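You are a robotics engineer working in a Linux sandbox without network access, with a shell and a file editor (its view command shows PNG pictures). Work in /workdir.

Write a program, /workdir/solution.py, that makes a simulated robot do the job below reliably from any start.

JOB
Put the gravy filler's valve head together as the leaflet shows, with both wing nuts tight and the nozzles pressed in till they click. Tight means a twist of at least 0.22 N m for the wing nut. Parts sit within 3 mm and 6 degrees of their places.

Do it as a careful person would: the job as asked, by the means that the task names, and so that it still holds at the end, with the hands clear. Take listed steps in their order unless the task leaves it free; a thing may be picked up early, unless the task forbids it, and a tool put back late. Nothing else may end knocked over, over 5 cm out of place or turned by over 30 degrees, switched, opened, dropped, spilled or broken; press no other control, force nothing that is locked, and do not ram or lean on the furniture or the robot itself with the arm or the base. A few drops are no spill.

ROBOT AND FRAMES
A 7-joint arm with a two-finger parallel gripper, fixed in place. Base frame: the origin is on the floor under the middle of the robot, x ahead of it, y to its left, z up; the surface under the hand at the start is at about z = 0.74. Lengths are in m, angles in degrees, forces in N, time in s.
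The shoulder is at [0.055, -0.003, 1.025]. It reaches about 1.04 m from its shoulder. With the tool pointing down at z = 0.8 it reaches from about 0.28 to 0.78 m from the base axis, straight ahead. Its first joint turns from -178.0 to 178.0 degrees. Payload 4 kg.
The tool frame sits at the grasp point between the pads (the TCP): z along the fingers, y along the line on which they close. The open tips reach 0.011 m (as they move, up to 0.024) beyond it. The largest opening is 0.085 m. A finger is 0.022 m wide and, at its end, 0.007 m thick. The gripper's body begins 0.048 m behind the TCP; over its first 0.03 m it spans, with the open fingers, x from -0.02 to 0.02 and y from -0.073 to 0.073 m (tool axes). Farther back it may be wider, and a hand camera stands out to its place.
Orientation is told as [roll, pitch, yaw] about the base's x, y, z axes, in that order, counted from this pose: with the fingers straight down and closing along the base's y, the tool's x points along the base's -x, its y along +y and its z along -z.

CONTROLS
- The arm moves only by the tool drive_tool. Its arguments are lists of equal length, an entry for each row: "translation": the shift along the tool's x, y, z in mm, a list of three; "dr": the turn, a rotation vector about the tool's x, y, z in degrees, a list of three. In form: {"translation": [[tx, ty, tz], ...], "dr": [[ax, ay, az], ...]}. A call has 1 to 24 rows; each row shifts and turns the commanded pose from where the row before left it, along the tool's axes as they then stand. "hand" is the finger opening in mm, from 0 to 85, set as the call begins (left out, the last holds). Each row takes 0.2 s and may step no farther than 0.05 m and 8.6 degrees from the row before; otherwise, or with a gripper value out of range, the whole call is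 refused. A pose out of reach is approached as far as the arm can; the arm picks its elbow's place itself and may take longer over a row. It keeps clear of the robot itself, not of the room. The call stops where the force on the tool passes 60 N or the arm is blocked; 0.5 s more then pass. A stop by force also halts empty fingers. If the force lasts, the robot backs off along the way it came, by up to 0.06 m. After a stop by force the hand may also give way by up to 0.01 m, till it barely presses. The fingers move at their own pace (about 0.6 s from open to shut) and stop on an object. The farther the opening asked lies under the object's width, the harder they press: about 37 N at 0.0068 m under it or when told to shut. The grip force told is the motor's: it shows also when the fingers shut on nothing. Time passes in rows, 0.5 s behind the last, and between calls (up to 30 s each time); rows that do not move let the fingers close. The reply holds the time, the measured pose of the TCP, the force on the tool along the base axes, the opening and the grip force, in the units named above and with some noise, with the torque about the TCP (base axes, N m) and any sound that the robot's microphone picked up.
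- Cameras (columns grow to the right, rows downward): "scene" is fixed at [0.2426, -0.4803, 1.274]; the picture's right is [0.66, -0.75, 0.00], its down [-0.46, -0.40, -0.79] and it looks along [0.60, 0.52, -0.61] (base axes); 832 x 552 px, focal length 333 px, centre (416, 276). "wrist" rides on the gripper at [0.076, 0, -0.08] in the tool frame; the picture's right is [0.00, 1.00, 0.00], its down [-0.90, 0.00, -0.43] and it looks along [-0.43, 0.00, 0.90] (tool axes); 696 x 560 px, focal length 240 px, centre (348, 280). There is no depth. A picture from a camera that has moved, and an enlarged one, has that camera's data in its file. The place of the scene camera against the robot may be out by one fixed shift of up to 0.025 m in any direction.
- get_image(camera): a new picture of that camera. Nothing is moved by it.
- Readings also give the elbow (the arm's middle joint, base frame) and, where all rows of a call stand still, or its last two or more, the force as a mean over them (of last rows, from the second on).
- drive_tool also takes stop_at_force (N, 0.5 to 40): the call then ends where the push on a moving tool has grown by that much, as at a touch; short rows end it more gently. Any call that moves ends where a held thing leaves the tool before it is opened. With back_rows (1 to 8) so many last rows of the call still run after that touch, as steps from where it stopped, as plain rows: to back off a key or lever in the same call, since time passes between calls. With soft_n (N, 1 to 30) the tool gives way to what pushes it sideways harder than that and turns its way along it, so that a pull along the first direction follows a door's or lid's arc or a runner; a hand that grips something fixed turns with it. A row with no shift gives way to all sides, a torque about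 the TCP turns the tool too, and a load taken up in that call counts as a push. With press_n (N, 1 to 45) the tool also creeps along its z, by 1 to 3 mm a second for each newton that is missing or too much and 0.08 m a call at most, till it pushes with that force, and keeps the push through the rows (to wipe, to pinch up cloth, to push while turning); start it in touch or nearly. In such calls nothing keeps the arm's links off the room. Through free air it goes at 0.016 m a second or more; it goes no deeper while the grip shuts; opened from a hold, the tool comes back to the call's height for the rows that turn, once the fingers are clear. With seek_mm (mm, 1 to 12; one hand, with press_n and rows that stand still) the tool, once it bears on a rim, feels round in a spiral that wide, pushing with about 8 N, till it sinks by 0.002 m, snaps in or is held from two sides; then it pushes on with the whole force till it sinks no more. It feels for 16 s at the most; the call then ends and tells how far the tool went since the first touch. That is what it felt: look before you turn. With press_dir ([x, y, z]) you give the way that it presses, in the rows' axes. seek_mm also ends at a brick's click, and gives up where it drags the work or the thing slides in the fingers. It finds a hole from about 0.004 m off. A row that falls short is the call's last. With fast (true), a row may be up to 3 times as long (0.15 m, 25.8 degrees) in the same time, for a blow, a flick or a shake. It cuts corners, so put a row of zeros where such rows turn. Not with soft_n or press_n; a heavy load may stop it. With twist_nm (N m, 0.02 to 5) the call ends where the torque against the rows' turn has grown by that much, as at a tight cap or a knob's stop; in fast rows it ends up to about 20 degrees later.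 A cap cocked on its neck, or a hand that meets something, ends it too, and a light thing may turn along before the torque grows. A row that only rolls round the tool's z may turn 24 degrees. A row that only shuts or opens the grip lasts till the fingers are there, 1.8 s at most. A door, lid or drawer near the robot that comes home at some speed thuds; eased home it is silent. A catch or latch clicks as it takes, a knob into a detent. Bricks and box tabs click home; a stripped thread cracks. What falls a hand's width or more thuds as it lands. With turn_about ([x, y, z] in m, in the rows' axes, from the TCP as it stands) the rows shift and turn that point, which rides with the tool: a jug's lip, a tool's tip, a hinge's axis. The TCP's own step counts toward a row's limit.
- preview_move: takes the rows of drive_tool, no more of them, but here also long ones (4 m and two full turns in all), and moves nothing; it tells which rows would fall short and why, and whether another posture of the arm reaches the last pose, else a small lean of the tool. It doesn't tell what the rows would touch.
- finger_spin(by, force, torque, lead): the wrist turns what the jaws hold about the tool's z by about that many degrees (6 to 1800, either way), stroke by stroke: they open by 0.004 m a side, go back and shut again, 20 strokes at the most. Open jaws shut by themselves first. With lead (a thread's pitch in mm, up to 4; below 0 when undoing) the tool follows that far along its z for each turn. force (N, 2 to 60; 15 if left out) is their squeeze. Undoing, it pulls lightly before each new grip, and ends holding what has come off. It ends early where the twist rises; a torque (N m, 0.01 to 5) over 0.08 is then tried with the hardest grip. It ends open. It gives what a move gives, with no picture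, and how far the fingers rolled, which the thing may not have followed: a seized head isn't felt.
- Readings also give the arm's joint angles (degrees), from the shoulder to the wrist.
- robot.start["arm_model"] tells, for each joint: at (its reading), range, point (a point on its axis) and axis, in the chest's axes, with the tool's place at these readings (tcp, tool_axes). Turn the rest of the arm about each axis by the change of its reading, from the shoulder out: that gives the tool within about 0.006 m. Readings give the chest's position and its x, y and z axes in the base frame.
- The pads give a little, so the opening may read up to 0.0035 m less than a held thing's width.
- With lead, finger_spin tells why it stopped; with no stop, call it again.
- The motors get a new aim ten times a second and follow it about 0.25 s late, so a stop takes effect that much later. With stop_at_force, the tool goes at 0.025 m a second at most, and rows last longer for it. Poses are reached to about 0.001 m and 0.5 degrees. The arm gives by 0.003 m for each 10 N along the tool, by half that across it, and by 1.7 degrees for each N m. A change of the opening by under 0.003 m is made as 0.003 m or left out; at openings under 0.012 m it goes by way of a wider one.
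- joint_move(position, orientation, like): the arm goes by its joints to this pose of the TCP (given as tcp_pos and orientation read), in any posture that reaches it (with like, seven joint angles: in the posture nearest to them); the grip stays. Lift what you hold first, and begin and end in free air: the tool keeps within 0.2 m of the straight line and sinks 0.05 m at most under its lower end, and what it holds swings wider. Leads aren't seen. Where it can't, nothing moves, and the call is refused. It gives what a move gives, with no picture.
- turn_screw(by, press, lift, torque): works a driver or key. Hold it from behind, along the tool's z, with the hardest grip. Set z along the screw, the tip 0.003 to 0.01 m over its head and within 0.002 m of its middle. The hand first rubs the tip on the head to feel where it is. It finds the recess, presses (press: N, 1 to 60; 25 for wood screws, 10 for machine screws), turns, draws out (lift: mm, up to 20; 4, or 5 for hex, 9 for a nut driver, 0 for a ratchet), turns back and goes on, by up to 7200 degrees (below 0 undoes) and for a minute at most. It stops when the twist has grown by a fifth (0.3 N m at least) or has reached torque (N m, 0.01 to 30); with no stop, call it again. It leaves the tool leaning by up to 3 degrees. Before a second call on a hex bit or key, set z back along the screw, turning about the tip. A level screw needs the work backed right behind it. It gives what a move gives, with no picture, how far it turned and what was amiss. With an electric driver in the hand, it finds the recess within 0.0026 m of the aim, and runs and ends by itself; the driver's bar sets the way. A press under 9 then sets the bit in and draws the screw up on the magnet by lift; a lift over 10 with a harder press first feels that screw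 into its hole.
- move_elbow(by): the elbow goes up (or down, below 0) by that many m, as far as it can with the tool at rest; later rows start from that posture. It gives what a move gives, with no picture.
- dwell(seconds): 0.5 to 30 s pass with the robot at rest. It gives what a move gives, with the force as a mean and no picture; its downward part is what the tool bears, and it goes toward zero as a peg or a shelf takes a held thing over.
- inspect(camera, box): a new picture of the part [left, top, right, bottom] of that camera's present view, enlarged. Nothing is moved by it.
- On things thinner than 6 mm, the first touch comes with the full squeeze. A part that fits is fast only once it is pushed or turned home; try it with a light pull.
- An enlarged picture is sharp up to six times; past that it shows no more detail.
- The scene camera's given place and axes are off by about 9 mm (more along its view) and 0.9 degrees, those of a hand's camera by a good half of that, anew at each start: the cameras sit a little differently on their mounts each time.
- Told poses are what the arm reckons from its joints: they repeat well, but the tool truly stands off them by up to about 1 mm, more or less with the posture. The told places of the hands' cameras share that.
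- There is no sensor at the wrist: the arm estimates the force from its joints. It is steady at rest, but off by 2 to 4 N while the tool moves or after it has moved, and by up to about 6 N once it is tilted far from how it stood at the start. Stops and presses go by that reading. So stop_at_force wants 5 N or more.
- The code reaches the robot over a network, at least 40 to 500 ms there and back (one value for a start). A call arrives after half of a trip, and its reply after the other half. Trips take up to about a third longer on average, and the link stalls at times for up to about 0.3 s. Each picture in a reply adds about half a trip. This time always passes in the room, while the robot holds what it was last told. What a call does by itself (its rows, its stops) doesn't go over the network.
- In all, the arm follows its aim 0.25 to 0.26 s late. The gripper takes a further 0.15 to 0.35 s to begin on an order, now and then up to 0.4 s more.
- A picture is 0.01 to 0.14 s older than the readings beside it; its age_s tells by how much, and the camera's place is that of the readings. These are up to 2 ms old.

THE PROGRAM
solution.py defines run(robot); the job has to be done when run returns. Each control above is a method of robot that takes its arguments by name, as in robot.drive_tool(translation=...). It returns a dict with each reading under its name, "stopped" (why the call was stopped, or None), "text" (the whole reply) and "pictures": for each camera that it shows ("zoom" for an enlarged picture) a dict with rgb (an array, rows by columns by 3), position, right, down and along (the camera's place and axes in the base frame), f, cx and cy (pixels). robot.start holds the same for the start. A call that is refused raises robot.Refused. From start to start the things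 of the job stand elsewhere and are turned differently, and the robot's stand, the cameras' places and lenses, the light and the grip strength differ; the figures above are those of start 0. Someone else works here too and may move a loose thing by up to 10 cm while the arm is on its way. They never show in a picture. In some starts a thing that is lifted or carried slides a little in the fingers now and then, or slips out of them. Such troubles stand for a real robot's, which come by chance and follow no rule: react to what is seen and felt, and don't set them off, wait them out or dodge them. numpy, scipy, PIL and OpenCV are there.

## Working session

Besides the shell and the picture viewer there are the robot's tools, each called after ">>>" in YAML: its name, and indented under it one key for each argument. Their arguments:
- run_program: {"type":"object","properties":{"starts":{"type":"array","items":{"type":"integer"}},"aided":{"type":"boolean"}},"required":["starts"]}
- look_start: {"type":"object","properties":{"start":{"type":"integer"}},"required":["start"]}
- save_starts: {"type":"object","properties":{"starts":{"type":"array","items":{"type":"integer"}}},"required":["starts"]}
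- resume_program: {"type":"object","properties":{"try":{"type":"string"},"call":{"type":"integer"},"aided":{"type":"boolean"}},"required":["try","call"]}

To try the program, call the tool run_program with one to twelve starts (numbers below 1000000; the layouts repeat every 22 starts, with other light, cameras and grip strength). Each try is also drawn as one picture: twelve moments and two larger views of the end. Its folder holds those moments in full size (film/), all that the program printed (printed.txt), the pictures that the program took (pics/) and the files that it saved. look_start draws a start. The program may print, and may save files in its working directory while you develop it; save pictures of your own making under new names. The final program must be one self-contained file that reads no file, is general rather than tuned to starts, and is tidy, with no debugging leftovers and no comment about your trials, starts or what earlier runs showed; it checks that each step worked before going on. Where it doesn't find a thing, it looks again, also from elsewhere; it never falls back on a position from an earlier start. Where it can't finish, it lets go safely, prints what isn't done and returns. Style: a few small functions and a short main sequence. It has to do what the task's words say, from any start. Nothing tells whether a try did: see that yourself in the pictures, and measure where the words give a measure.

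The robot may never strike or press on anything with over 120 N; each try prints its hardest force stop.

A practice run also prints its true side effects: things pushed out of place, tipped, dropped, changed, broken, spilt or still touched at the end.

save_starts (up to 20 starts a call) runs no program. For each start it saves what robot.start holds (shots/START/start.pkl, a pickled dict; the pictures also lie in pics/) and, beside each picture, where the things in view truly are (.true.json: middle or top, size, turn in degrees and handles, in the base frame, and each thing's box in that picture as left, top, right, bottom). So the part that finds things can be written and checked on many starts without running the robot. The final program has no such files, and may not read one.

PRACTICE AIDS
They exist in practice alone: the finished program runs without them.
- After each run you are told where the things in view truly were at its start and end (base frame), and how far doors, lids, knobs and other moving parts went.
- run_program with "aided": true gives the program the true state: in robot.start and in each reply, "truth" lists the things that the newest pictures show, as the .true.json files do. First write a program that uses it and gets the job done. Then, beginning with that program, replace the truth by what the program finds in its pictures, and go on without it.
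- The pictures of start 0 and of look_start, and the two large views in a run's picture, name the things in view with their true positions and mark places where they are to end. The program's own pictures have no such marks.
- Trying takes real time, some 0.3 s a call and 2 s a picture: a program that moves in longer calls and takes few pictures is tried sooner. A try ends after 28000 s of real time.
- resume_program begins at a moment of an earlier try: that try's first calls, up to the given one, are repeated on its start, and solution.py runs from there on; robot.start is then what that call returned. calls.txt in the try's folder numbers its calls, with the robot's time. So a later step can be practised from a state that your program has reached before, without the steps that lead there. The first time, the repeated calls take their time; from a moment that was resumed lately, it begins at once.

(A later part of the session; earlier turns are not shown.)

>>> run_program:
  starts: [100,101,102,103,104,105,106,107,108,109,110,111]
  aided: false

```text
start 100: the program ran to its end; ended at 2104 s after 1021 calls; force stops 0; side effects: none; picture: runs/028_start100/film.png
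truly, at the start (base frame, m): valve seat middle [0.347, -0.615, 0.751], turned -37.0 degrees; valve seat middle [0.383, -0.548, 0.755], turned 87.0 degrees; valve seat middle [0.585, -0.473, 0.751], turned 165.0 degrees; poppet middle [0.31, -0.739, 0.759], turned 12.0 degrees; poppet middle [0.24, -0.504, 0.759], turned 121.0 degrees; poppet middle [0.331, -0.79, 0.759], turned 62.0 degrees; spring middle [0.346, -0.658, 0.753], turned -83.0 degrees; spring middle [0.25, -0.626, 0.753], turned 150.0 degrees; spring middle [0.407, -0.593, 0.753], turned 54.0 degrees; sight tube middle [-0.267, -0.549, 0.76], turned 86.0 degrees; sight tube middle [0.124, -0.457, 0.765], turned 153.0 degrees; sight tube middle [-0.071, -0.686, 0.783], turned -88.0 degrees; head cover middle [0.2, -0.675, 0.758], turned -180.0 degrees; wing nut middle [-0.047, -0.769, 0.749], turned -113.0 degrees; wing nut middle [-0.112, -0.762, 0.752], turned 46.0 degrees; nozzle middle [0.194, -0.392, 0.752], turned 65.0 degrees
truly, at the end (base frame, m): sight tube middle [0.2, -0.55, 0.804], turned -28.0 degrees; sight tube middle [0.256, -0.55, 0.804], turned -43.0 degrees; head cover middle [0.2, -0.549, 0.835], turned -180.0 degrees; wing nut middle [0.306, -0.55, 0.853], turned -3.0 degrees; wing nut middle [0.094, -0.55, 0.853], turned -156.0 degrees; nozzle middle [0.256, -0.549, 0.853], turned 172.0 degrees; nozzle middle [0.2, -0.549, 0.853], turned 150.0 degrees; nozzle middle [0.144, -0.549, 0.853], turned 31.0 degrees; cover rest middle [0.2, -0.675, 0.746], turned -180.0 degrees; drying board middle [-0.1, -0.63, 0.749], turned -180.0 degrees; leaflet middle [0.188, -0.926, 0.873], turned 179.0 degrees; drying board middle [0.533, -0.647, 0.749], turned -176.0 degrees
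The valve head is together: the wing nuts are tight and the nozzles are home.

start 101: the program ran to its end; ended at 2018 s after 993 calls; force stops 0; side effects: none; picture: runs/028_start101/film.png
truly, at the start (base frame, m): valve seat middle [0.575, 0.216, 0.751], turned -51.0 degrees; valve seat middle [0.603, 0.409, 0.769], turned -81.0 degrees; valve seat middle [0.746, 0.221, 0.751], turned -151.0 degrees; poppet middle [0.453, 0.353, 0.759], turned 103.0 degrees; poppet middle [0.804, 0.402, 0.752], turned -140.0 degrees; poppet middle [0.383, 0.147, 0.759], turned 139.0 degrees; spring middle [0.596, 0.328, 0.771], turned -114.0 degrees; spring middle [0.492, 0.443, 0.753], turned -64.0 degrees; spring middle [0.78, 0.467, 0.753], turned -18.0 degrees; sight tube middle [0.533, -0.4, 0.765], turned 179.0 degrees; sight tube middle [0.66, -0.229, 0.783], turned 134.0 degrees; sight tube middle [0.61, -0.392, 0.765], turned 76.0 degrees; head cover middle [0.696, 0.031, 0.758], turned 126.0 degrees; wing nut middle [0.48, -0.25, 0.749], turned -57.0 degrees; wing nut middle [0.772, -0.369, 0.749], turned 96.0 degrees; nozzle middle [0.389, -0.243, 0.752], turned -83.0 degrees
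truly, at the end (base frame, m): valve seat middle [0.55, 0.106, 0.781], turned -34.0 degrees; valve seat middle [0.55, 0.05, 0.781], turned -169.0 degrees; valve seat middle [0.55, -0.005, 0.781], turned -1.0 degrees; sight tube middle [0.551, 0.05, 0.804], turned -16.0 degrees; sight tube middle [0.551, 0.106, 0.804], turned -46.0 degrees; sight tube middle [0.55, -0.005, 0.804], turned -74.0 degrees; head cover middle [0.55, 0.049, 0.835], turned 90.0 degrees; wing nut middle [0.55, 0.156, 0.853], turned -103.0 degrees; wing nut middle [0.55, -0.056, 0.853], turned 92.0 degrees; nozzle middle [0.55, 0.049, 0.853], turned -90.0 degrees; nozzle middle [0.55, -0.007, 0.853], turned 89.0 degrees; nozzle middle [0.55, 0.105, 0.853], turned -45.0 degrees; cover rest middle [0.703, 0.051, 0.746], turned -79.0 degrees; drying board middle [0.645, -0.241, 0.749], turned -94.0 degrees; leaflet middle [0.909, -0.042, 0.873], turned -92.0 degrees
The valve head is together: the wing nuts are tight and the nozzles are home.

start 102: the program ran to its end; ended at 2285 s after 1080 calls; force stops 0; side effects: none; picture: runs/028_start102/film.png
truly, at the start (base frame, m): valve seat middle [0.567, 0.497, 0.751], turned -174.0 degrees; valve seat middle [0.481, 0.371, 0.755], turned -89.0 degrees; valve seat middle [0.588, 0.267, 0.769], turned 1.0 degrees; poppet middle [0.482, 0.247, 0.759], turned 70.0 degrees; poppet middle [0.752, 0.189, 0.759], turned -19.0 degrees; poppet middle [0.769, 0.35, 0.759], turned -155.0 degrees; spring middle [0.6, 0.206, 0.749], turned 132.0 degrees; spring middle [0.456, 0.342, 0.753], turned -111.0 degrees; spring middle [0.491, 0.052, 0.753], turned 67.0 degrees; sight tube middle [0.686, 0.168, 0.76], turned -179.0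 degrees; sight tube middle [0.643, -0.42, 0.76], turned -178.0 degrees; sight tube middle [0.475, -0.252, 0.765], turned -53.0 degrees; head cover middle [0.625, 0.034, 0.753], turned 91.0 degrees; wing nut middle [0.557, -0.393, 0.749], turned 126.0 degrees; wing nut middle [0.38, -0.301, 0.749], turned 114.0 degrees; nozzle middle [0.405, -0.365, 0.752], turned -93.0 degrees
truly, at the end (base frame, m): valve seat middle [0.55, 0.05, 0.781], turned -21.0 degrees; valve seat middle [0.55, -0.006, 0.781], turned -26.0 degrees; valve seat middle [0.55, 0.106, 0.781], turned -148.0 degrees; sight tube middle [0.551, 0.105, 0.804], turned -98.0 degrees; sight tube middle [0.55, -0.006, 0.804], turned 56.0 degrees; sight tube middle [0.55, 0.05, 0.804], turned -172.0 degrees; head cover middle [0.551, 0.05, 0.835], turned 90.0 degrees; wing nut middle [0.55, 0.156, 0.853], turned -147.0 degrees; wing nut middle [0.55, -0.056, 0.853], turned -96.0 degrees; nozzle middle [0.551, -0.005, 0.853], turned -86.0 degrees; nozzle middle [0.551, 0.106, 0.853], turned -125.0 degrees; nozzle middle [0.551, 0.05, 0.853], turned -3.0 degrees; cover rest middle [0.711, 0.006, 0.746], turned -66.0 degrees; drying board middle [0.63, -0.25, 0.749], turned -90.0 degrees; leaflet middle [0.906, 0.044, 0.873], turned -85.0 degrees
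The valve head is together: the wing nuts are tight and the nozzles are home.

start 103: the program ran to its end; ended at 2041 s after 1013 calls; force stops 0; side effects: none; picture: runs/028_start103/film.png
truly, at the start (base frame, m): valve seat middle [0.461, 0.32, 0.751], turned 136.0 degrees; valve seat middle [0.791, 0.308, 0.751], turned 9.0 degrees; valve seat middle [0.565, 0.221, 0.769], turned -159.0 degrees; poppet middle [0.612, 0.05, 0.759], turned 16.0 degrees; poppet middle [0.433, 0.094, 0.759], turned 40.0 degrees; poppet middle [0.648, 0.435, 0.759], turned -47.0 degrees; spring middle [0.753, 0.047, 0.753], turned 176.0 degrees; spring middle [0.716, 0.218, 0.771], turned 35.0 degrees; spring middle [0.484, 0.23, 0.753], turned -47.0 degrees; sight tube middle [0.548, -0.227, 0.76], turned -50.0 degrees; sight tube middle [0.69, -0.423, 0.783], turned -77.0 degrees; sight tube middle [0.731, -0.519, 0.765], turned -173.0 degrees; head cover middle [0.689, -0.007, 0.758], turned -87.0 degrees; wing nut middle [0.497, -0.346, 0.749], turned 145.0 degrees; wing nut middle [0.722, -0.35, 0.767], turned -105.0 degrees; nozzle middle [0.428, 0.029, 0.752], turned -132.0 degrees
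truly, at the end (base frame, m): valve seat middle [0.55, -0.106, 0.781], turned -74.0 degrees; valve seat middle [0.55, 0.006, 0.781], turned 56.0 degrees; valve seat middle [0.55, -0.05, 0.781], turned -69.0 degrees; poppet middle [0.55, -0.05, 0.797], turned 135.0 degrees; poppet middle [0.551, -0.107, 0.797], turned 57.0 degrees; spring middle [0.549, -0.05, 0.815], turned 10.0 degrees; sight tube middle [0.551, 0.006, 0.804], turned 107.0 degrees; sight tube middle [0.551, -0.05, 0.804], turned -2.0 degrees; sight tube middle [0.551, -0.107, 0.804], turned -36.0 degrees; head cover middle [0.55, -0.05, 0.835], turned -90.0 degrees; wing nut middle [0.55, -0.156, 0.853], turned 78.0 degrees; wing nut middle [0.55, 0.056, 0.853], turned 55.0 degrees; nozzle middle [0.55, 0.006, 0.853], turned -90.0 degrees; nozzle middle [0.55, -0.107, 0.853], turned -88.0 degrees; nozzle middle [0.551, -0.05, 0.853], turned -90.0 degrees; cover rest middle [0.689, -0.007, 0.746], turned -87.0 degrees
The valve head is together: the wing nuts are tight and the nozzles are home.

start 104: the program ran to its end; ended at 1956 s after 1048 calls; force stops 0; side effects: none; picture: runs/028_start104/film.png
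truly, at the start (base frame, m): valve seat middle [0.64, 0.309, 0.769], turned -2.0 degrees; valve seat middle [0.463, 0.072, 0.751], turned 70.0 degrees; valve seat middle [0.729, 0.29, 0.769], turned 161.0 degrees; poppet middle [0.423, 0.258, 0.759], turned -171.0 degrees; poppet middle [0.489, 0.183, 0.759], turned -39.0 degrees; poppet middle [0.425, 0.339, 0.759], turned 33.0 degrees; spring middle [0.777, 0.175, 0.753], turned 55.0 degrees; spring middle [0.631, 0.073, 0.753], turned 92.0 degrees; sight tube middle [0.506, -0.31, 0.765], turned -158.0 degrees; sight tube middle [0.721, -0.32, 0.783], turned 89.0 degrees; sight tube middle [0.462, -0.229, 0.765], turned 132.0 degrees; head cover middle [0.716, -0.085, 0.758], turned -71.0 degrees; wing nut middle [0.585, -0.274, 0.749], turned -175.0 degrees; wing nut middle [0.589, -0.397, 0.767], turned -77.0 degrees; nozzle middle [0.655, -0.249, 0.752], turned 165.0 degrees; nozzle middle [0.371, -0.311, 0.752], turned 68.0 degrees
truly, at the end (base frame, m): valve seat middle [0.55, -0.156, 0.781], turned -167.0 degrees; valve seat middle [0.55, -0.1, 0.781], turned -139.0 degrees; valve seat middle [0.55, -0.045, 0.781], turned 176.0 degrees; poppet middle [0.551, -0.156, 0.797], turned -53.0 degrees; poppet middle [0.55, -0.045, 0.797], turned 35.0 degrees; poppet middle [0.55, -0.1, 0.797], turned 153.0 degrees; spring middle [0.55, -0.155, 0.815], turned 145.0 degrees; sight tube middle [0.55, -0.156, 0.804], turned -8.0 degrees; sight tube middle [0.549, -0.1, 0.804], turned 149.0 degrees; sight tube middle [0.55, -0.045, 0.804], turned -92.0 degrees; head cover middle [0.55, -0.101, 0.835], turned -90.0 degrees; wing nut middle [0.55, -0.206, 0.853], turned 122.0 degrees; wing nut middle [0.55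, 0.006, 0.853], turned 109.0 degrees; nozzle middle [0.55, -0.045, 0.853], turned -124.0 degrees; nozzle middle [0.55, -0.157, 0.853], turned 89.0 degrees; nozzle middle [0.55, -0.101, 0.853], turned 89.0 degrees
The valve head is together: the wing nuts are tight and the nozzles are home.

start 105: the program ran to its end; ended at 2357 s after 1178 calls; force stops 0; side effects: none; picture: runs/028_start105/film.png
truly, at the start (base frame, m): valve seat middle [0.476, 0.42, 0.755], turned -90.0 degrees; valve seat middle [0.455, 0.469, 0.751], turned 176.0 degrees; valve seat middle [0.795, 0.493, 0.751], turned 17.0 degrees; poppet middle [0.751, 0.128, 0.759], turned 145.0 degrees; poppet middle [0.547, 0.235, 0.752], turned 91.0 degrees; poppet middle [0.706, 0.572, 0.759], turned 76.0 degrees; spring middle [0.669, 0.495, 0.771], turned -177.0 degrees; spring middle [0.517, 0.293, 0.753], turned 78.0 degrees; spring middle [0.607, 0.259, 0.753], turned 89.0 degrees; sight tube middle [0.735, -0.048, 0.765], turned 1.0 degrees; sight tube middle [0.641, -0.257, 0.783], turned -101.0 degrees; sight tube middle [0.616, -0.339, 0.765], turned 8.0 degrees; head cover middle [0.667, 0.076, 0.758], turned -87.0 degrees; wing nut middle [0.589, -0.162, 0.767], turned -88.0 degrees; wing nut middle [0.497, -0.217, 0.749], turned -99.0 degrees; nozzle middle [0.52, -0.322, 0.752], turned -133.0 degrees
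truly, at the end (base frame, m): valve seat middle [0.55, 0.044, 0.781], turned 146.0 degrees; valve seat middle [0.55, 0.1, 0.781], turned -5.0 degrees; valve seat middle [0.55, 0.156, 0.781], turned 77.0 degrees; sight tube middle [0.549, 0.156, 0.804], turned -165.0 degrees; sight tube middle [0.549, 0.1, 0.804], turned 124.0 degrees; sight tube middle [0.55, 0.044, 0.804], turned -124.0 degrees; head cover middle [0.551, 0.1, 0.835], turned -90.0 degrees; wing nut middle [0.55, -0.006, 0.853], turned -140.0 degrees; wing nut middle [0.55, 0.206, 0.853], turned 84.0 degrees; nozzle middle [0.551, 0.044, 0.853], turned -106.0 degrees; nozzle middle [0.551, 0.156, 0.853], turned -79.0 degrees; nozzle middle [0.551, 0.1, 0.853], turned -91.0 degrees; cover rest middle [0.667, 0.076, 0.746], turned -87.0 degrees; drying board middle [0.634, -0.196, 0.749], turned -91.0 degrees; leaflet middle [0.912, 0.062, 0.873], turned -92.0 degrees
The valve head is together: the wing nuts are tight and the nozzles are home.

start 106: the program ran to its end; ended at 2091 s after 1033 calls; force stops 0; side effects: none; picture: runs/028_start106/film.png
truly, at the start (base frame, m): valve seat middle [0.526, 0.368, 0.751], turned 122.0 degrees; valve seat middle [0.755, 0.009, 0.751], turned -2.0 degrees; valve seat middle [0.487, 0.096, 0.751], turned 9.0 degrees; poppet middle [0.8, 0.229, 0.759], turned -151.0 degrees; poppet middle [0.731, 0.06, 0.759], turned 92.0 degrees; poppet middle [0.643, 0.35, 0.759], turned -4.0 degrees; spring middle [0.667, 0.281, 0.771], turned 147.0 degrees; spring middle [0.638, 0.074, 0.753], turned -153.0 degrees; spring middle [0.774, 0.296, 0.753], turned -169.0 degrees; sight tube middle [0.567, -0.508, 0.783], turned -174.0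 degrees; sight tube middle [0.479, -0.405, 0.76], turned -96.0 degrees; sight tube middle [0.615, -0.193, 0.76], turned 23.0 degrees; head cover middle [0.675, -0.1, 0.758], turned -90.0 degrees; wing nut middle [0.461, -0.489, 0.749], turned 124.0 degrees; wing nut middle [0.572, -0.334, 0.767], turned -16.0 degrees; nozzle middle [0.458, -0.048, 0.752], turned 140.0 degrees
truly, at the end (base frame, m): poppet middle [0.55, -0.156, 0.797], turned 176.0 degrees; spring middle [0.55, -0.155, 0.815], turned 42.0 degrees; sight tube middle [0.551, -0.044, 0.804], turned -147.0 degrees; head cover middle [0.551, -0.1, 0.835], turned -90.0 degrees; wing nut middle [0.55, 0.006, 0.853], turned 134.0 degrees; wing nut middle [0.55, -0.206, 0.853], turned -129.0 degrees; nozzle middle [0.551, -0.1, 0.853], turned -121.0 degrees; nozzle middle [0.551, -0.044, 0.853], turned -16.0 degrees; nozzle middle [0.551, -0.156, 0.853], turned 78.0 degrees; cover rest middle [0.675, -0.1, 0.746], turned -90.0 degrees; drying board middle [0.633, -0.417, 0.749], turned -96.0 degrees; leaflet middle [0.911, -0.068, 0.873], turned -82.0 degrees
The valve head is together: the wing nuts are tight and the nozzles are home.

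start 107: the program ran to its end; ended at 1956 s after 1014 calls; force stops 0; side effects: none; picture: runs/028_start107/film.png
truly, at the start (base frame, m): valve seat middle [0.789, 0.375, 0.755], turned 84.0 degrees; valve seat middle [0.624, 0.367, 0.769], turned -121.0 degrees; valve seat middle [0.711, 0.333, 0.769], turned 161.0 degrees; poppet middle [0.564, 0.585, 0.759], turned 160.0 degrees; poppet middle [0.416, 0.507, 0.759], turned 103.0 degrees; poppet middle [0.455, 0.138, 0.759], turned -158.0 degrees; spring middle [0.609, 0.419, 0.771], turned -24.0 degrees; spring middle [0.487, 0.179, 0.749], turned -93.0 degrees; spring middle [0.756, 0.125, 0.753], turned 48.0 degrees; sight tube middle [0.458, 0.086, 0.76], turned 82.0 degrees; sight tube middle [0.675, -0.109, 0.783], turned -2.0 degrees; sight tube middle [0.671, -0.348, 0.765], turned 163.0 degrees; head cover middle [0.688, 0.078, 0.758], turned -93.0 degrees; wing nut middle [0.559, -0.19, 0.767], turned 43.0 degrees; wing nut middle [0.525, -0.319, 0.753], turned -155.0 degrees; nozzle middle [0.605, 0.016, 0.752], turned -169.0 degrees
truly, at the end (base frame, m): valve seat middle [0.55, 0.1, 0.781], turned 168.0 degrees; valve seat middle [0.551, 0.156, 0.781], turned -90.0 degrees; valve seat middle [0.55, 0.044, 0.781], turned 175.0 degrees; spring middle [0.55, 0.045, 0.815], turned 105.0 degrees; sight tube middle [0.551, 0.157, 0.804], turned 76.0 degrees; sight tube middle [0.549, 0.101, 0.804], turned -137.0 degrees; sight tube middle [0.55, 0.045, 0.804], turned -91.0 degrees; head cover middle [0.55, 0.1, 0.835], turned -90.0 degrees; wing nut middle [0.55, 0.206, 0.853], turned -140.0 degrees; wing nut middle [0.55, -0.006, 0.853], turned 112.0 degrees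; nozzle middle [0.549, 0.101, 0.853], turned -100.0 degrees; nozzle middle [0.55, 0.044, 0.853], turned 90.0 degrees; nozzle middle [0.549, 0.156, 0.853], turned 54.0 degrees; cover rest middle [0.687, 0.078, 0.746], turned -93.0 degrees; drying board middle [0.63, -0.2, 0.749], turned -90.0 degrees; leaflet middle [0.913, 0.015, 0.873], turned -88.0 degrees
The valve head is together: the wing nuts are tight and the nozzles are home.

start 108: the program ran to its end; ended at 1931 s after 1048 calls; force stops 0; side effects: none; picture: runs/028_start108/film.png
truly, at the start (base frame, m): valve seat middle [0.489, 0.077, 0.751], turned -2.0 degrees; valve seat middle [0.514, 0.154, 0.753], turned 103.0 degrees; valve seat middle [0.607, 0.373, 0.769], turned -78.0 degrees; poppet middle [0.451, 0.251, 0.759], turned -151.0 degrees; poppet middle [0.435, 0.337, 0.759], turned -161.0 degrees; poppet middle [0.795, 0.337, 0.759], turned 178.0 degrees; spring middle [0.73, 0.191, 0.771], turned -59.0 degrees; spring middle [0.747, 0.083, 0.753], turned -87.0 degrees; spring middle [0.627, 0.452, 0.753], turned 168.0 degrees; sight tube middle [0.789, -0.344, 0.765], turned -92.0 degrees; sight tube middle [0.458, -0.322, 0.76], turned 84.0 degrees; sight tube middle [0.46, -0.105, 0.765], turned 107.0 degrees; head cover middle [0.675, 0.0, 0.758], turned -90.0 degrees; wing nut middle [0.612, -0.134, 0.749], turned -52.0 degrees; wing nut middle [0.66, -0.14, 0.749], turned -17.0 degrees; nozzle middle [0.402, -0.083, 0.752], turned -145.0 degrees
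truly, at the end (base frame, m): valve seat middle [0.55, -0.001, 0.781], turned 104.0 degrees; valve seat middle [0.55, -0.057, 0.781], turned 127.0 degrees; valve seat middle [0.55, 0.056, 0.781], turned 42.0 degrees; poppet middle [0.55, -0.001, 0.797], turned -46.0 degrees; poppet middle [0.551, -0.056, 0.797], turned -41.0 degrees; poppet middle [0.551, 0.056, 0.797], turned -122.0 degrees; sight tube middle [0.551, -0.057, 0.804], turned 58.0 degrees; sight tube middle [0.55, 0.055, 0.804], turned -34.0 degrees; sight tube middle [0.549, -0.001, 0.804], turned -119.0 degrees; head cover middle [0.55, -0.001, 0.835], turned -90.0 degrees; wing nut middle [0.55, 0.106, 0.853], turned -99.0 degrees; wing nut middle [0.55, -0.106, 0.853], turned -124.0 degrees; nozzle middle [0.55, 0.055, 0.853], turned 90.0 degrees; nozzle middle [0.55, -0.001, 0.853], turned -34.0 degrees; nozzle middle [0.55, -0.057, 0.853], turned -57.0 degrees; cover rest middle [0.675, 0.0, 0.746], turned -90.0 degrees
The valve head is together: the wing nuts are tight and the nozzles are home.

start 109: the program ran to its end; ended at 2148 s after 1119 calls; force stops 0; side effects: none; picture: runs/028_start109/film.png
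truly, at the start (base frame, m): valve seat middle [0.776, 0.352, 0.751], turned 161.0 degrees; valve seat middle [0.528, 0.205, 0.757], turned 177.0 degrees; valve seat middle [0.473, 0.319, 0.751], turned 118.0 degrees; poppet middle [0.484, 0.523, 0.759], turned -50.0 degrees; poppet middle [0.757, 0.082, 0.759], turned -173.0 degrees; poppet middle [0.477, 0.214, 0.759], turned 130.0 degrees; spring middle [0.796, 0.414, 0.753], turned 23.0 degrees; spring middle [0.671, 0.44, 0.771], turned 102.0 degrees; spring middle [0.487, 0.386, 0.753], turned 42.0 degrees; sight tube middle [0.548, -0.255, 0.783], turned 88.0 degrees; sight tube middle [0.474, -0.274, 0.765], turned -83.0 degrees; sight tube middle [0.551, -0.395, 0.765], turned -116.0 degrees; head cover middle [0.67, 0.068, 0.758], turned -99.0 degrees; wing nut middle [0.656, -0.385, 0.749], turned -122.0 degrees; wing nut middle [0.483, -0.098, 0.752], turned 85.0 degrees; nozzle middle [0.836, -0.263, 0.752], turned 73.0 degrees
truly, at the end (base frame, m): valve seat middle [0.55, 0.105, 0.781], turned -107.0 degrees; sight tube middle [0.549, 0.049, 0.804], turned -62.0 degrees; sight tube middle [0.55, 0.105, 0.804], turned 97.0 degrees; sight tube middle [0.549, -0.007, 0.804], turned 64.0 degrees; head cover middle [0.55, 0.049, 0.835], turned -90.0 degrees; wing nut middle [0.55, 0.156, 0.853], turned 75.0 degrees; wing nut middle [0.55, -0.056, 0.853], turned 59.0 degrees; nozzle middle [0.551, 0.105, 0.853], turned -122.0 degrees; nozzle middle [0.55, 0.049, 0.853], turned -76.0 degrees; nozzle middle [0.55, -0.007, 0.853], turned -59.0 degrees; cover rest middle [0.67, 0.068, 0.746], turned -99.0 degrees; drying board middle [0.63, -0.25, 0.749], turned -90.0 degrees; leaflet middle [0.905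, 0.009, 0.873], turned -88.0 degrees
The valve head is together: the wing nuts are tight and the nozzles are home.

start 110: the program ran to its end; ended at 1909 s after 1032 calls; force stops 0; side effects: none; picture: runs/028_start110/film.png
truly, at the start (base frame, m): valve seat middle [0.616, 0.265, 0.769], turned 89.0 degrees; valve seat middle [0.486, 0.42, 0.751], turned -177.0 degrees; valve seat middle [0.744, 0.173, 0.758], turned 67.0 degrees; poppet middle [0.743, 0.445, 0.759], turned -62.0 degrees; poppet middle [0.461, 0.184, 0.759], turned -74.0 degrees; poppet middle [0.441, 0.084, 0.759], turned -107.0 degrees; spring middle [0.771, 0.318, 0.753], turned 102.0 degrees; spring middle [0.491, 0.286, 0.753], turned -49.0 degrees; spring middle [0.761, 0.029, 0.753], turned 95.0 degrees; sight tube middle [0.466, -0.301, 0.783], turned 147.0 degrees; sight tube middle [0.54, -0.429, 0.765], turned 62.0 degrees; sight tube middle [0.595, -0.334, 0.783], turned -101.0 degrees; head cover middle [0.701, 0.013, 0.758], turned 89.0 degrees; wing nut middle [0.766, -0.294, 0.749], turned 98.0 degrees; wing nut middle [0.618, -0.175, 0.752], turned -5.0 degrees; nozzle middle [0.676, -0.174, 0.752], turned 84.0 degrees
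truly, at the end (base frame, m): poppet middle [0.55, -0.056, 0.797], turned 20.0 degrees; spring middle [0.55, -0.057, 0.815], turned 25.0 degrees; head cover middle [0.551, 0.0, 0.835], turned 90.0 degrees; wing nut middle [0.55, -0.106, 0.853], turned -89.0 degrees; wing nut middle [0.55, 0.106, 0.853], turned -166.0 degrees; nozzle middle [0.551, 0.056, 0.853], turned -78.0 degrees; nozzle middle [0.551, 0.0, 0.853], turned -106.0 degrees; nozzle middle [0.551, -0.056, 0.853], turned -130.0 degrees; cover rest middle [0.675, 0.0, 0.746], turned -90.0 degrees; drying board middle [0.563, -0.298, 0.749], turned -91.0 degrees; leaflet middle [0.918, 0.032, 0.873], turned -91.0 degrees
The valve head is together: the wing nuts are tight and the nozzles are home.

start 111: the program ran to its end; ended at 1858 s after 997 calls; force stops 0; side effects: none; picture: runs/028_start111/film.png
truly, at the start (base frame, m): valve seat middle [0.77, 0.398, 0.751], turned 96.0 degrees; valve seat middle [0.528, 0.274, 0.751], turned -129.0 degrees; valve seat middle [0.473, 0.135, 0.751], turned -153.0 degrees; poppet middle [0.404, 0.571, 0.759], turned -166.0 degrees; poppet middle [0.419, 0.179, 0.759], turned -41.0 degrees; poppet middle [0.741, 0.239, 0.759], turned -16.0 degrees; spring middle [0.661, 0.536, 0.753], turned -17.0 degrees; spring middle [0.65, 0.303, 0.771], turned 32.0 degrees; spring middle [0.548, 0.357, 0.771], turned 162.0 degrees; sight tube middle [0.634, -0.05, 0.76], turned -117.0 degrees; sight tube middle [0.661, -0.158, 0.783], turned -116.0 degrees; sight tube middle [0.62, -0.228, 0.783], turned 98.0 degrees; head cover middle [0.7, 0.085, 0.758], turned 82.0 degrees; wing nut middle [0.463, -0.17, 0.749], turned 25.0 degrees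; wing nut middle [0.557, -0.337, 0.767], turned -9.0 degrees; nozzle middle [0.354, -0.23, 0.752], turned -35.0 degrees
truly, at the end (base frame, m): sight tube middle [0.55, 0.1, 0.804], turned -146.0 degrees; sight tube middle [0.549, 0.044, 0.804], turned 49.0 degrees; head cover middle [0.55, 0.099, 0.835], turned 90.0 degrees; wing nut middle [0.55, 0.206, 0.853], turned 61.0 degrees; wing nut middle [0.55, -0.006, 0.853], turned -14.0 degrees; nozzle middle [0.55, 0.1, 0.853], turned -91.0 degrees; nozzle middle [0.55, 0.156, 0.853], turned 8.0 degrees; nozzle middle [0.55, 0.044, 0.853], turned 121.0 degrees; cover rest middle [0.675, 0.1, 0.746], turned -90.0 degrees; drying board middle [0.643, -0.219, 0.749], turned -86.0 degrees; leaflet middle [0.885, 0.142, 0.873], turned -94.0 degrees
The valve head is together: the wing nuts are tight and the nozzles are home.
```

```bash
cd /workdir; ls runs/028_start100 runs/028_start100/film; ls runs/028_start100/pics | wc -l; tail -60 runs/028_start100/calls.txt | cut -c1-260
```

```text
runs/028_start100:
calls.txt
film
film.png
pics
printed.txt
solution.py

runs/028_start100/film:
00_0s.png
01_53s.png
02_106s.png
03_197s.png
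04_309s.png
05_479s.png
06_694s.png
07_862s.png
08_1086s.png
09_1415s.png
10_1740s.png
11_2104s.png
324
962 1973.5 s drive_tool
963 1974.8 s drive_tool
964 1976.3 s dwell
965 1976.5 s inspect
966 1979.0 s drive_tool
967 1980.7 s drive_tool
968 1983.0 s drive_tool
969 1985.6 s drive_tool
970 1991.3 s drive_tool
971 1993.4 s drive_tool
972 1994.7 s drive_tool
973 1997.2 s drive_tool
974 1999.6 s drive_tool
975 2000.5 s drive_tool
976 2001.8 s drive_tool
977 2003.3 s drive_tool
978 2008.2 s drive_tool
979 2009.7 s dwell
980 2009.9 s inspect
981 2011.5 s drive_tool
982 2013.0 s dwell
983 2013.2 s inspect
984 2021.0 s drive_tool
985 2022.2 s drive_tool
986 2023.7 s dwell
987 2023.9 s inspect
988 2026.3 s drive_tool
989 2028.0 s drive_tool
990 2030.0 s drive_tool
991 2032.7 s drive_tool
992 2038.3 s drive_tool
993 2040.0 s drive_tool
994 2041.5 s dwell
995 2041.6 s inspect
996 2044.1 s drive_tool
997 2046.5 s drive_tool
998 2063.8 s drive_tool
999 2064.7 s drive_tool
1000 2066.4 s drive_tool
1001 2067.9 s drive_tool
1002 2069.4 s dwell
1003 2069.6 s inspect
1004 2073.1 s drive_tool
1005 2075.0 s joint_move
1006 2075.9 s drive_tool
1007 2079.1 s drive_tool
1008 2081.8 s drive_tool
1009 2083.1 s drive_tool
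1010 2084.6 s drive_tool
1011 2085.5 s drive_tool
1012 2088.3 s drive_tool
1013 2091.0 s drive_tool
1014 2092.3 s drive_tool
1015 2093.6 s drive_tool
1016 2094.5 s drive_tool
1017 2097.5 s drive_tool
1018 2100.2 s drive_tool
1019 2101.7 s drive_tool
1020 2102.5 s drive_tool
1021 2104.0 s drive_tool
```

View /workdir/runs/028_start100/film.png

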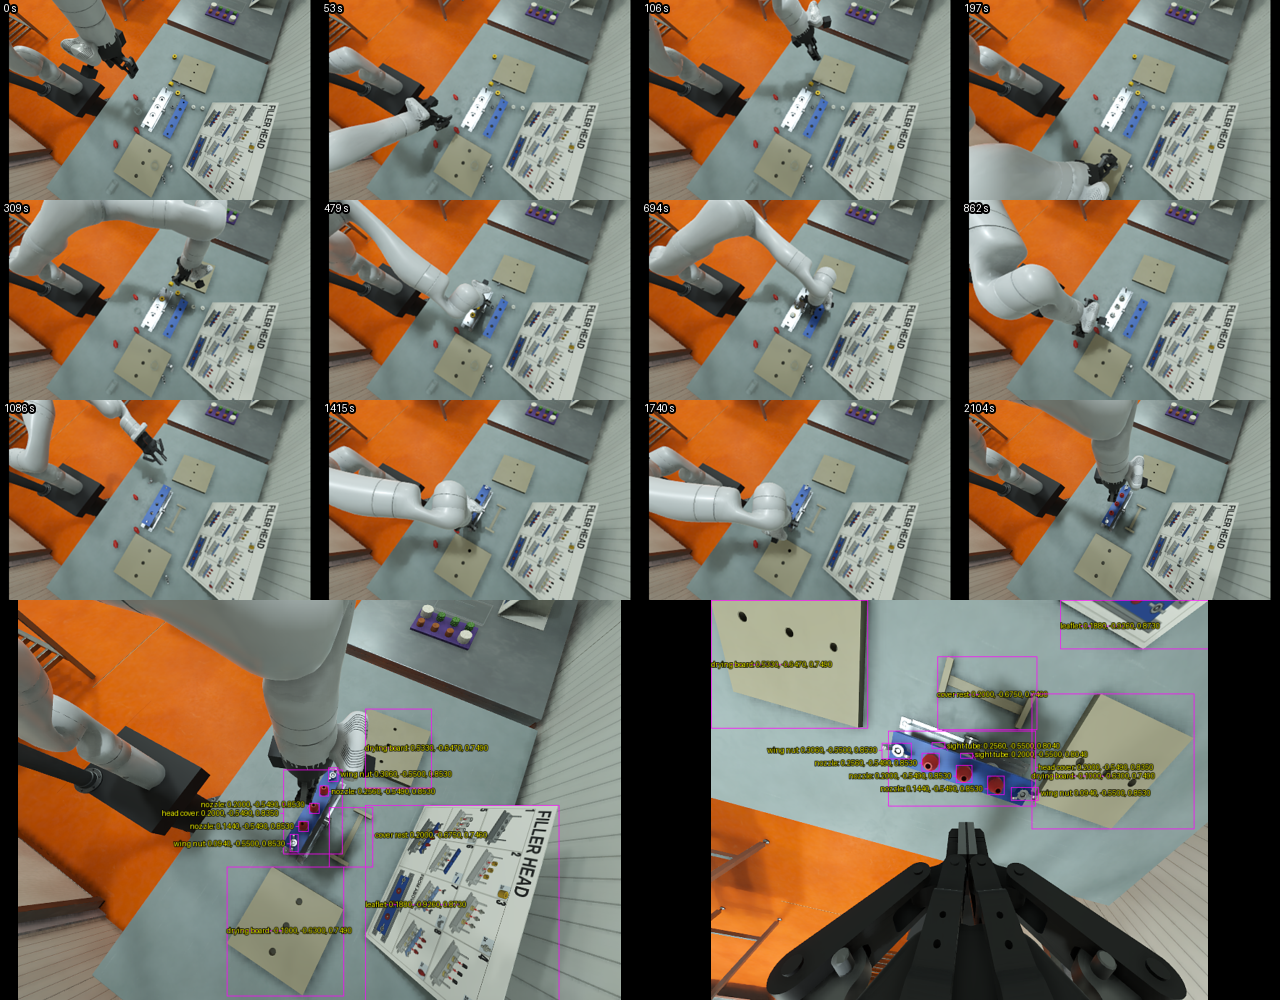

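```bash
cd /workdir && ls runs/028_start100/pics | tail -8; cat runs/028_start100/pics/$(ls runs/028_start100/pics | grep json | tail -1); cat > dev/audit.py <<'E'
"montage of the program's own pictures: the last one of the open stacks, and the last side view"
import sys,glob,json,numpy as np,cv2
BODY={}
def load(d):
    out=[]
    for f in sorted(glob.glob(d+'/pics/*_zoom.json'),key=lambda f:int(f.split('/')[-1].split('_')[0])):
        j=json.load(open(f)); j['n']=int(f.split('/')[-1].split('_')[0]); j['png']=f[:-4]+'png'; out.append(j)
    return out
if __name__=='__main__':
    for j in load(sys.argv[1]): print(j['n'],np.round(j['position'],3),np.round(j['along'],2),round(j['f']))
E
python3 dev/audit.py runs/028_start100 | tail -75
```

```text
978_zoom.json
978_zoom.png
986_zoom.json
986_zoom.png
994_zoom.json
994_zoom.png
997_zoom.json
997_zoom.png
{"position": [-0.1596, -0.4315, 1.0285], "right": [-0.9778, 0.2095, -0.0032], "down": [0.1878, 0.8828, 0.4307], "along": [0.093, 0.4206, -0.9025], "f": 855.9, "cx": 541.5, "cy": 673.4, "age_s": 0.032}404 [ 0.271 -0.702  0.91 ] [-0.11  0.42 -0.9 ] 1170
413 [ 0.22  -0.55   0.972] [-0.43 -0.   -0.9 ] 882
420 [ 0.218 -0.55   0.972] [-0.42 -0.   -0.91] 1163
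423 [-0.135 -0.68   1.028] [ 0.02  0.18 -0.98] 768
426 [-0.006 -0.693  1.028] [ 0.02  0.18 -0.98] 768
431 [-0.018 -0.741  0.931] [-0.3   0.31 -0.9 ] 721
439 [ 0.332 -0.55   0.955] [-0.43 -0.   -0.9 ] 545
446 [ 0.332 -0.55   0.956] [-0.43 -0.   -0.9 ] 730
449 [ 0.061 -0.474  1.03 ] [-0.11  0.42 -0.9 ] 821
452 [ 0.187 -0.44   1.031] [-0.11  0.42 -0.9 ] 821
457 [ 0.046 -0.458  0.915] [ 0.43  0.   -0.9 ] 726
466 [ 0.276 -0.55   0.955] [-0.43 -0.   -0.9 ] 544
473 [ 0.277 -0.55   0.956] [-0.43 -0.   -0.9 ] 731
476 [-0.326 -0.522  1.031] [ 0.12  0.25 -0.96] 834
480 [-0.208 -0.578  1.03 ] [ 0.12  0.25 -0.96] 834
484 [-0.22  -0.553  0.926] [-0.57  0.04 -0.82] 742
493 [ 0.261 -0.55   0.902] [-0.82 -0.   -0.57] 544
500 [ 0.261 -0.549  0.9  ] [-0.83 -0.   -0.56] 651
504 [ 0.081 -0.566  1.029] [-0.09  0.32 -0.94] 705
507 [ 0.207 -0.533  1.029] [-0.09  0.32 -0.94] 705
510 [ 0.174 -0.479  1.231] [-0.02  0.06 -1.  ] 240
513 [ 0.139 -0.693  1.031] [-0.05  0.16 -0.99] 560
516 [ 0.264 -0.656  1.03 ] [-0.05  0.16 -0.99] 560
520 [ 0.277 -0.676  0.908] [-0.43  0.01 -0.9 ] 242
526 [ 0.276 -0.677  0.908] [-0.43  0.01 -0.9 ] 240
531 [ 0.275 -0.55   0.985] [-0.43  0.   -0.9 ] 240
538 [ 0.275 -0.549  0.986] [-0.43  0.   -0.9 ] 242
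541 [-0.172 -0.715  1.033] [ 0.01  0.08 -1.  ] 863
544 [-0.043 -0.734  1.033] [ 0.01  0.08 -1.  ] 863
554 [-0.11  -0.728  1.035] [-0.    0.08 -1.  ] 872
557 [ 0.02  -0.735  1.034] [ 0.    0.08 -1.  ] 872
562 [-0.056 -0.804  0.931] [ 0.01  0.04 -1.  ] 977
577 [ 0.288 -0.459  1.032] [-0.23  0.28 -0.93] 865
580 [ 0.389 -0.377  1.031] [-0.23  0.28 -0.93] 865
585 [ 0.318 -0.346  0.92 ] [ 0.05 -0.64 -0.77] 986
599 [ 0.289 -0.461  1.03 ] [-0.23  0.28 -0.93] 856
602 [ 0.39  -0.379  1.03 ] [-0.23  0.28 -0.93] 856
606 [ 0.262 -0.421  0.898] [ 0.43  0.   -0.9 ] 870
616 [ 0.344 -0.484  1.006] [-0.22 -0.37 -0.9 ] 646
623 [ 0.344 -0.484  1.005] [-0.21 -0.37 -0.91] 862
627 [-0.161 -0.721  1.034] [ 0.    0.06 -1.  ] 870
630 [-0.033 -0.738  1.034] [ 0.    0.06 -1.  ] 870
635 [-0.031 -0.702  0.864] [-0.51 -0.54 -0.67] 821
645 [ 0.003 -0.606  0.973] [ 0.64  0.37 -0.67] 658
653 [ 0.002 -0.603  0.973] [ 0.64  0.36 -0.68] 818
656 [ 0.229 -0.55   1.015] [ 0.43 -0.   -0.9 ] 600
660 [ 0.383 -0.549  1.015] [-0.43 -0.   -0.9 ] 600
723 [ 0.228 -0.55   1.011] [ 0.43 -0.   -0.9 ] 600
728 [ 0.383 -0.55   1.01 ] [-0.43 -0.   -0.9 ] 600
732 [ 0.017 -0.55   1.015] [ 0.43  0.   -0.9 ] 600
736 [ 0.171 -0.55   1.015] [-0.43  0.   -0.9 ] 600
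798 [ 0.017 -0.549  1.01 ] [ 0.43 -0.   -0.9 ] 600
804 [ 0.171 -0.55   1.01 ] [-0.43 -0.   -0.9 ] 600
952 [ 0.229 -0.55   1.008] [ 0.43 -0.   -0.9 ] 600
957 [ 0.383 -0.551  1.007] [-0.43  0.   -0.9 ] 600
962 [ 0.017 -0.55   1.007] [ 0.43  0.   -0.9 ] 600
967 [ 0.171 -0.551  1.007] [-0.43  0.   -0.9 ] 600
970 [ 0.141 -0.433  1.03 ] [-0.2   0.39 -0.9 ] 857
973 [ 0.258 -0.375  1.03 ] [-0.2   0.39 -0.9 ] 856
978 [ 0.242 -0.287  0.852] [-0.35 -0.75 -0.56] 804
986 [ 0.208 -0.551  1.024] [ 0.57  0.   -0.82] 663
994 [ 0.205 -0.542  1.017] [ 0.58 -0.03 -0.82] 887
997 [-0.16  -0.432  1.028] [ 0.09  0.42 -0.9 ] 856
1000 [-0.033 -0.46   1.029] [ 0.09  0.42 -0.9 ] 856
1005 [-0.021 -0.357  0.85 ] [-0.53 -0.63 -0.57] 798
1014 [ 0.184 -0.527  1.022] [-0.49 -0.29 -0.82] 659
1023 [ 0.184 -0.514  1.02 ] [-0.49 -0.35 -0.8 ] 907
1026 [-0.039 -0.512  1.031] [-0.03  0.39 -0.92] 856
1029 [ 0.09  -0.505  1.03 ] [-0.02  0.4  -0.92] 856
1033 [-0.037 -0.561  0.899] [ 0.37  0.32 -0.87] 885
1048 [ 0.162 -0.45   1.03 ] [-0.2   0.38 -0.9 ] 856
1051 [ 0.277 -0.389  1.03 ] [-0.2   0.38 -0.9 ] 856
1055 [ 0.276 -0.312  0.821] [-0.47 -0.82 -0.33] 744
1063 [ 0.18  -0.551  1.029] [ 0.34  0.   -0.94] 653
1072 [ 0.18  -0.548  1.024] [ 0.34  0.   -0.94] 887
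```

```bash
cd /workdir && cat > dev/audit.py <<'E'
"montage of the program's own pictures of the three open stacks, just before the cover is taken"
import sys,glob,json,numpy as np,cv2
def load(d):
    out=[]
    for f in sorted(glob.glob(d+'/pics/*_zoom.json'),key=lambda f:int(f.split('/')[-1].split('_')[0])):
        j=json.load(open(f)); j['n']=int(f.split('/')[-1].split('_')[0]); j['png']=f[:-4]+'png'; out.append(j)
    return out
def proj(j,P):
    P=np.array(P)-j['position']; z=P@j['along']; return np.array([j['cx']+j['f']*(P@j['right'])/z,j['cy']+j['f']*(P@j['down'])/z])
tiles=[]
for d in sys.argv[1:]:
    L=load(d)
    g=[j for j in L if abs(j['f']/L[0]['f']-2.5)<0.02 and 1.0<j['position'][2]<1.02 and abs(j['along'][2]+0.9)<0.012]
    c=np.mean([j['position'] for j in g[-4:]],0); c[2]=0.80
    wide=[i for i,j in enumerate(L) if abs(j['f']/L[0]['f']-1)<0.02 and j['position'][2]>1.15 and j['n']<g[0]['n']]
    i=wide[-1]; row=[]
    for j in (L[i-1],L[i+1],L[i+2]):
        im=cv2.imread(j['png']); u=proj(j,c); s=j['f']/np.linalg.norm(c-j['position'])*0.105
        M=np.array([[130/s,0,130-u[0]*130/s],[0,130/s,110-u[1]*130/s]]); t=cv2.warpAffine(im,M,(260,220),flags=cv2.INTER_AREA); row.append(t)
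    t=np.hstack(row); cv2.putText(t,d.split('start')[-1],(3,18),0,0.6,(255,0,255),2); tiles.append(t)
if len(tiles)%2: tiles.append(0*tiles[0])
cv2.imwrite('pics/m1.png',np.vstack([np.hstack(tiles[i:i+2]) for i in range(0,len(tiles),2)]))
E
python3 dev/audit.py runs/028_start1*
```

```text
(no output)
```

View /workdir/pics/m1.png

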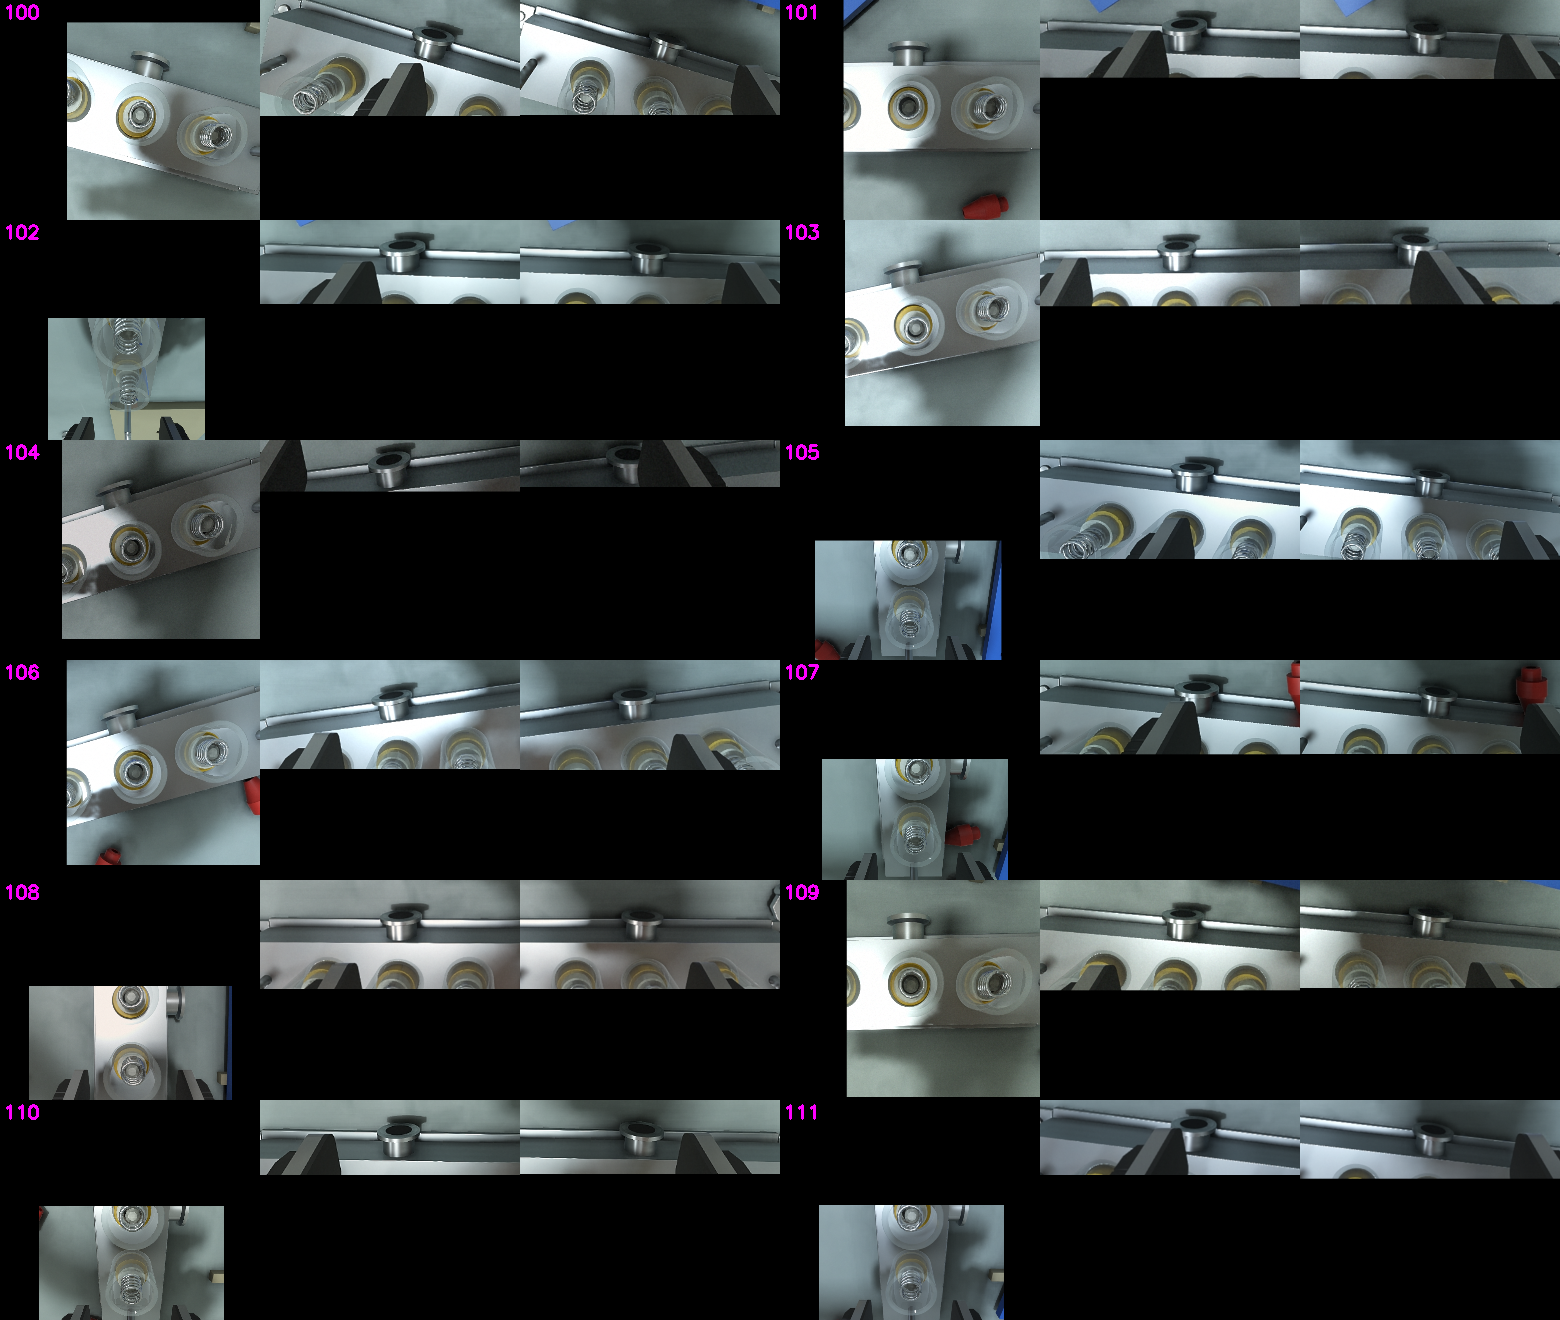

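```bash
cd /workdir && cat > dev/audit.py <<'E'
"montage of the program's own last close pictures of each open stack, before the cover is taken"
import sys,glob,json,numpy as np,cv2
def load(d):
    out=[]
    for f in sorted(glob.glob(d+'/pics/*_zoom.json'),key=lambda f:int(f.split('/')[-1].split('_')[0])):
        j=json.load(open(f)); j['n']=int(f.split('/')[-1].split('_')[0]); j['png']=f[:-4]+'png'; out.append(j)
    return out
def proj(j,P):
    P=np.array(P)-j['position']; z=P@j['along']; return np.array([j['cx']+j['f']*(P@j['right'])/z,j['cy']+j['f']*(P@j['down'])/z])
tiles=[]
for d in sys.argv[1:]:
    L=load(d)
    g=[j for j in L if abs(j['f']/L[0]['f']-2.5)<0.02 and 1.0<j['position'][2]<1.02 and abs(j['along'][2]+0.9)<0.012]
    P=np.array([j['position'] for j in g[-4:]]); c=P.mean(0); c[2]=0.805; ax=(P[0]+P[1]-P[2]-P[3])*(1,1,0); ax/=np.linalg.norm(ax)
    wide=[i for i,j in enumerate(L) if abs(j['f']/L[0]['f']-1)<0.02 and j['position'][2]>1.15 and j['n']<g[0]['n']]
    row=[]
    for k in (-1,0,1):
        p=c+0.056*k*ax
        j=[j for j in L[:wide[-1]] if j['f']>500 and np.linalg.norm(proj(j,p)-(348,280))<70 and np.linalg.norm(p-j['position'])<0.3][-1]
        im=cv2.imread(j['png']); u=proj(j,p); s=j['f']/np.linalg.norm(p-j['position'])*0.04
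        M=np.array([[130/s,0,130-u[0]*130/s],[0,130/s,125-u[1]*130/s]]); row.append(cv2.warpAffine(im,M,(260,250),flags=cv2.INTER_AREA))
    t=np.hstack(row); cv2.putText(t,d.split('start')[-1],(3,18),0,0.6,(255,0,255),2); tiles.append(t)
if len(tiles)%2: tiles.append(0*tiles[0])
cv2.imwrite('pics/m1.png',np.vstack([np.hstack(tiles[i:i+2]) for i in range(0,len(tiles),2)]))
E
python3 dev/audit.py runs/028_start1*
```

```text
(no output)
```

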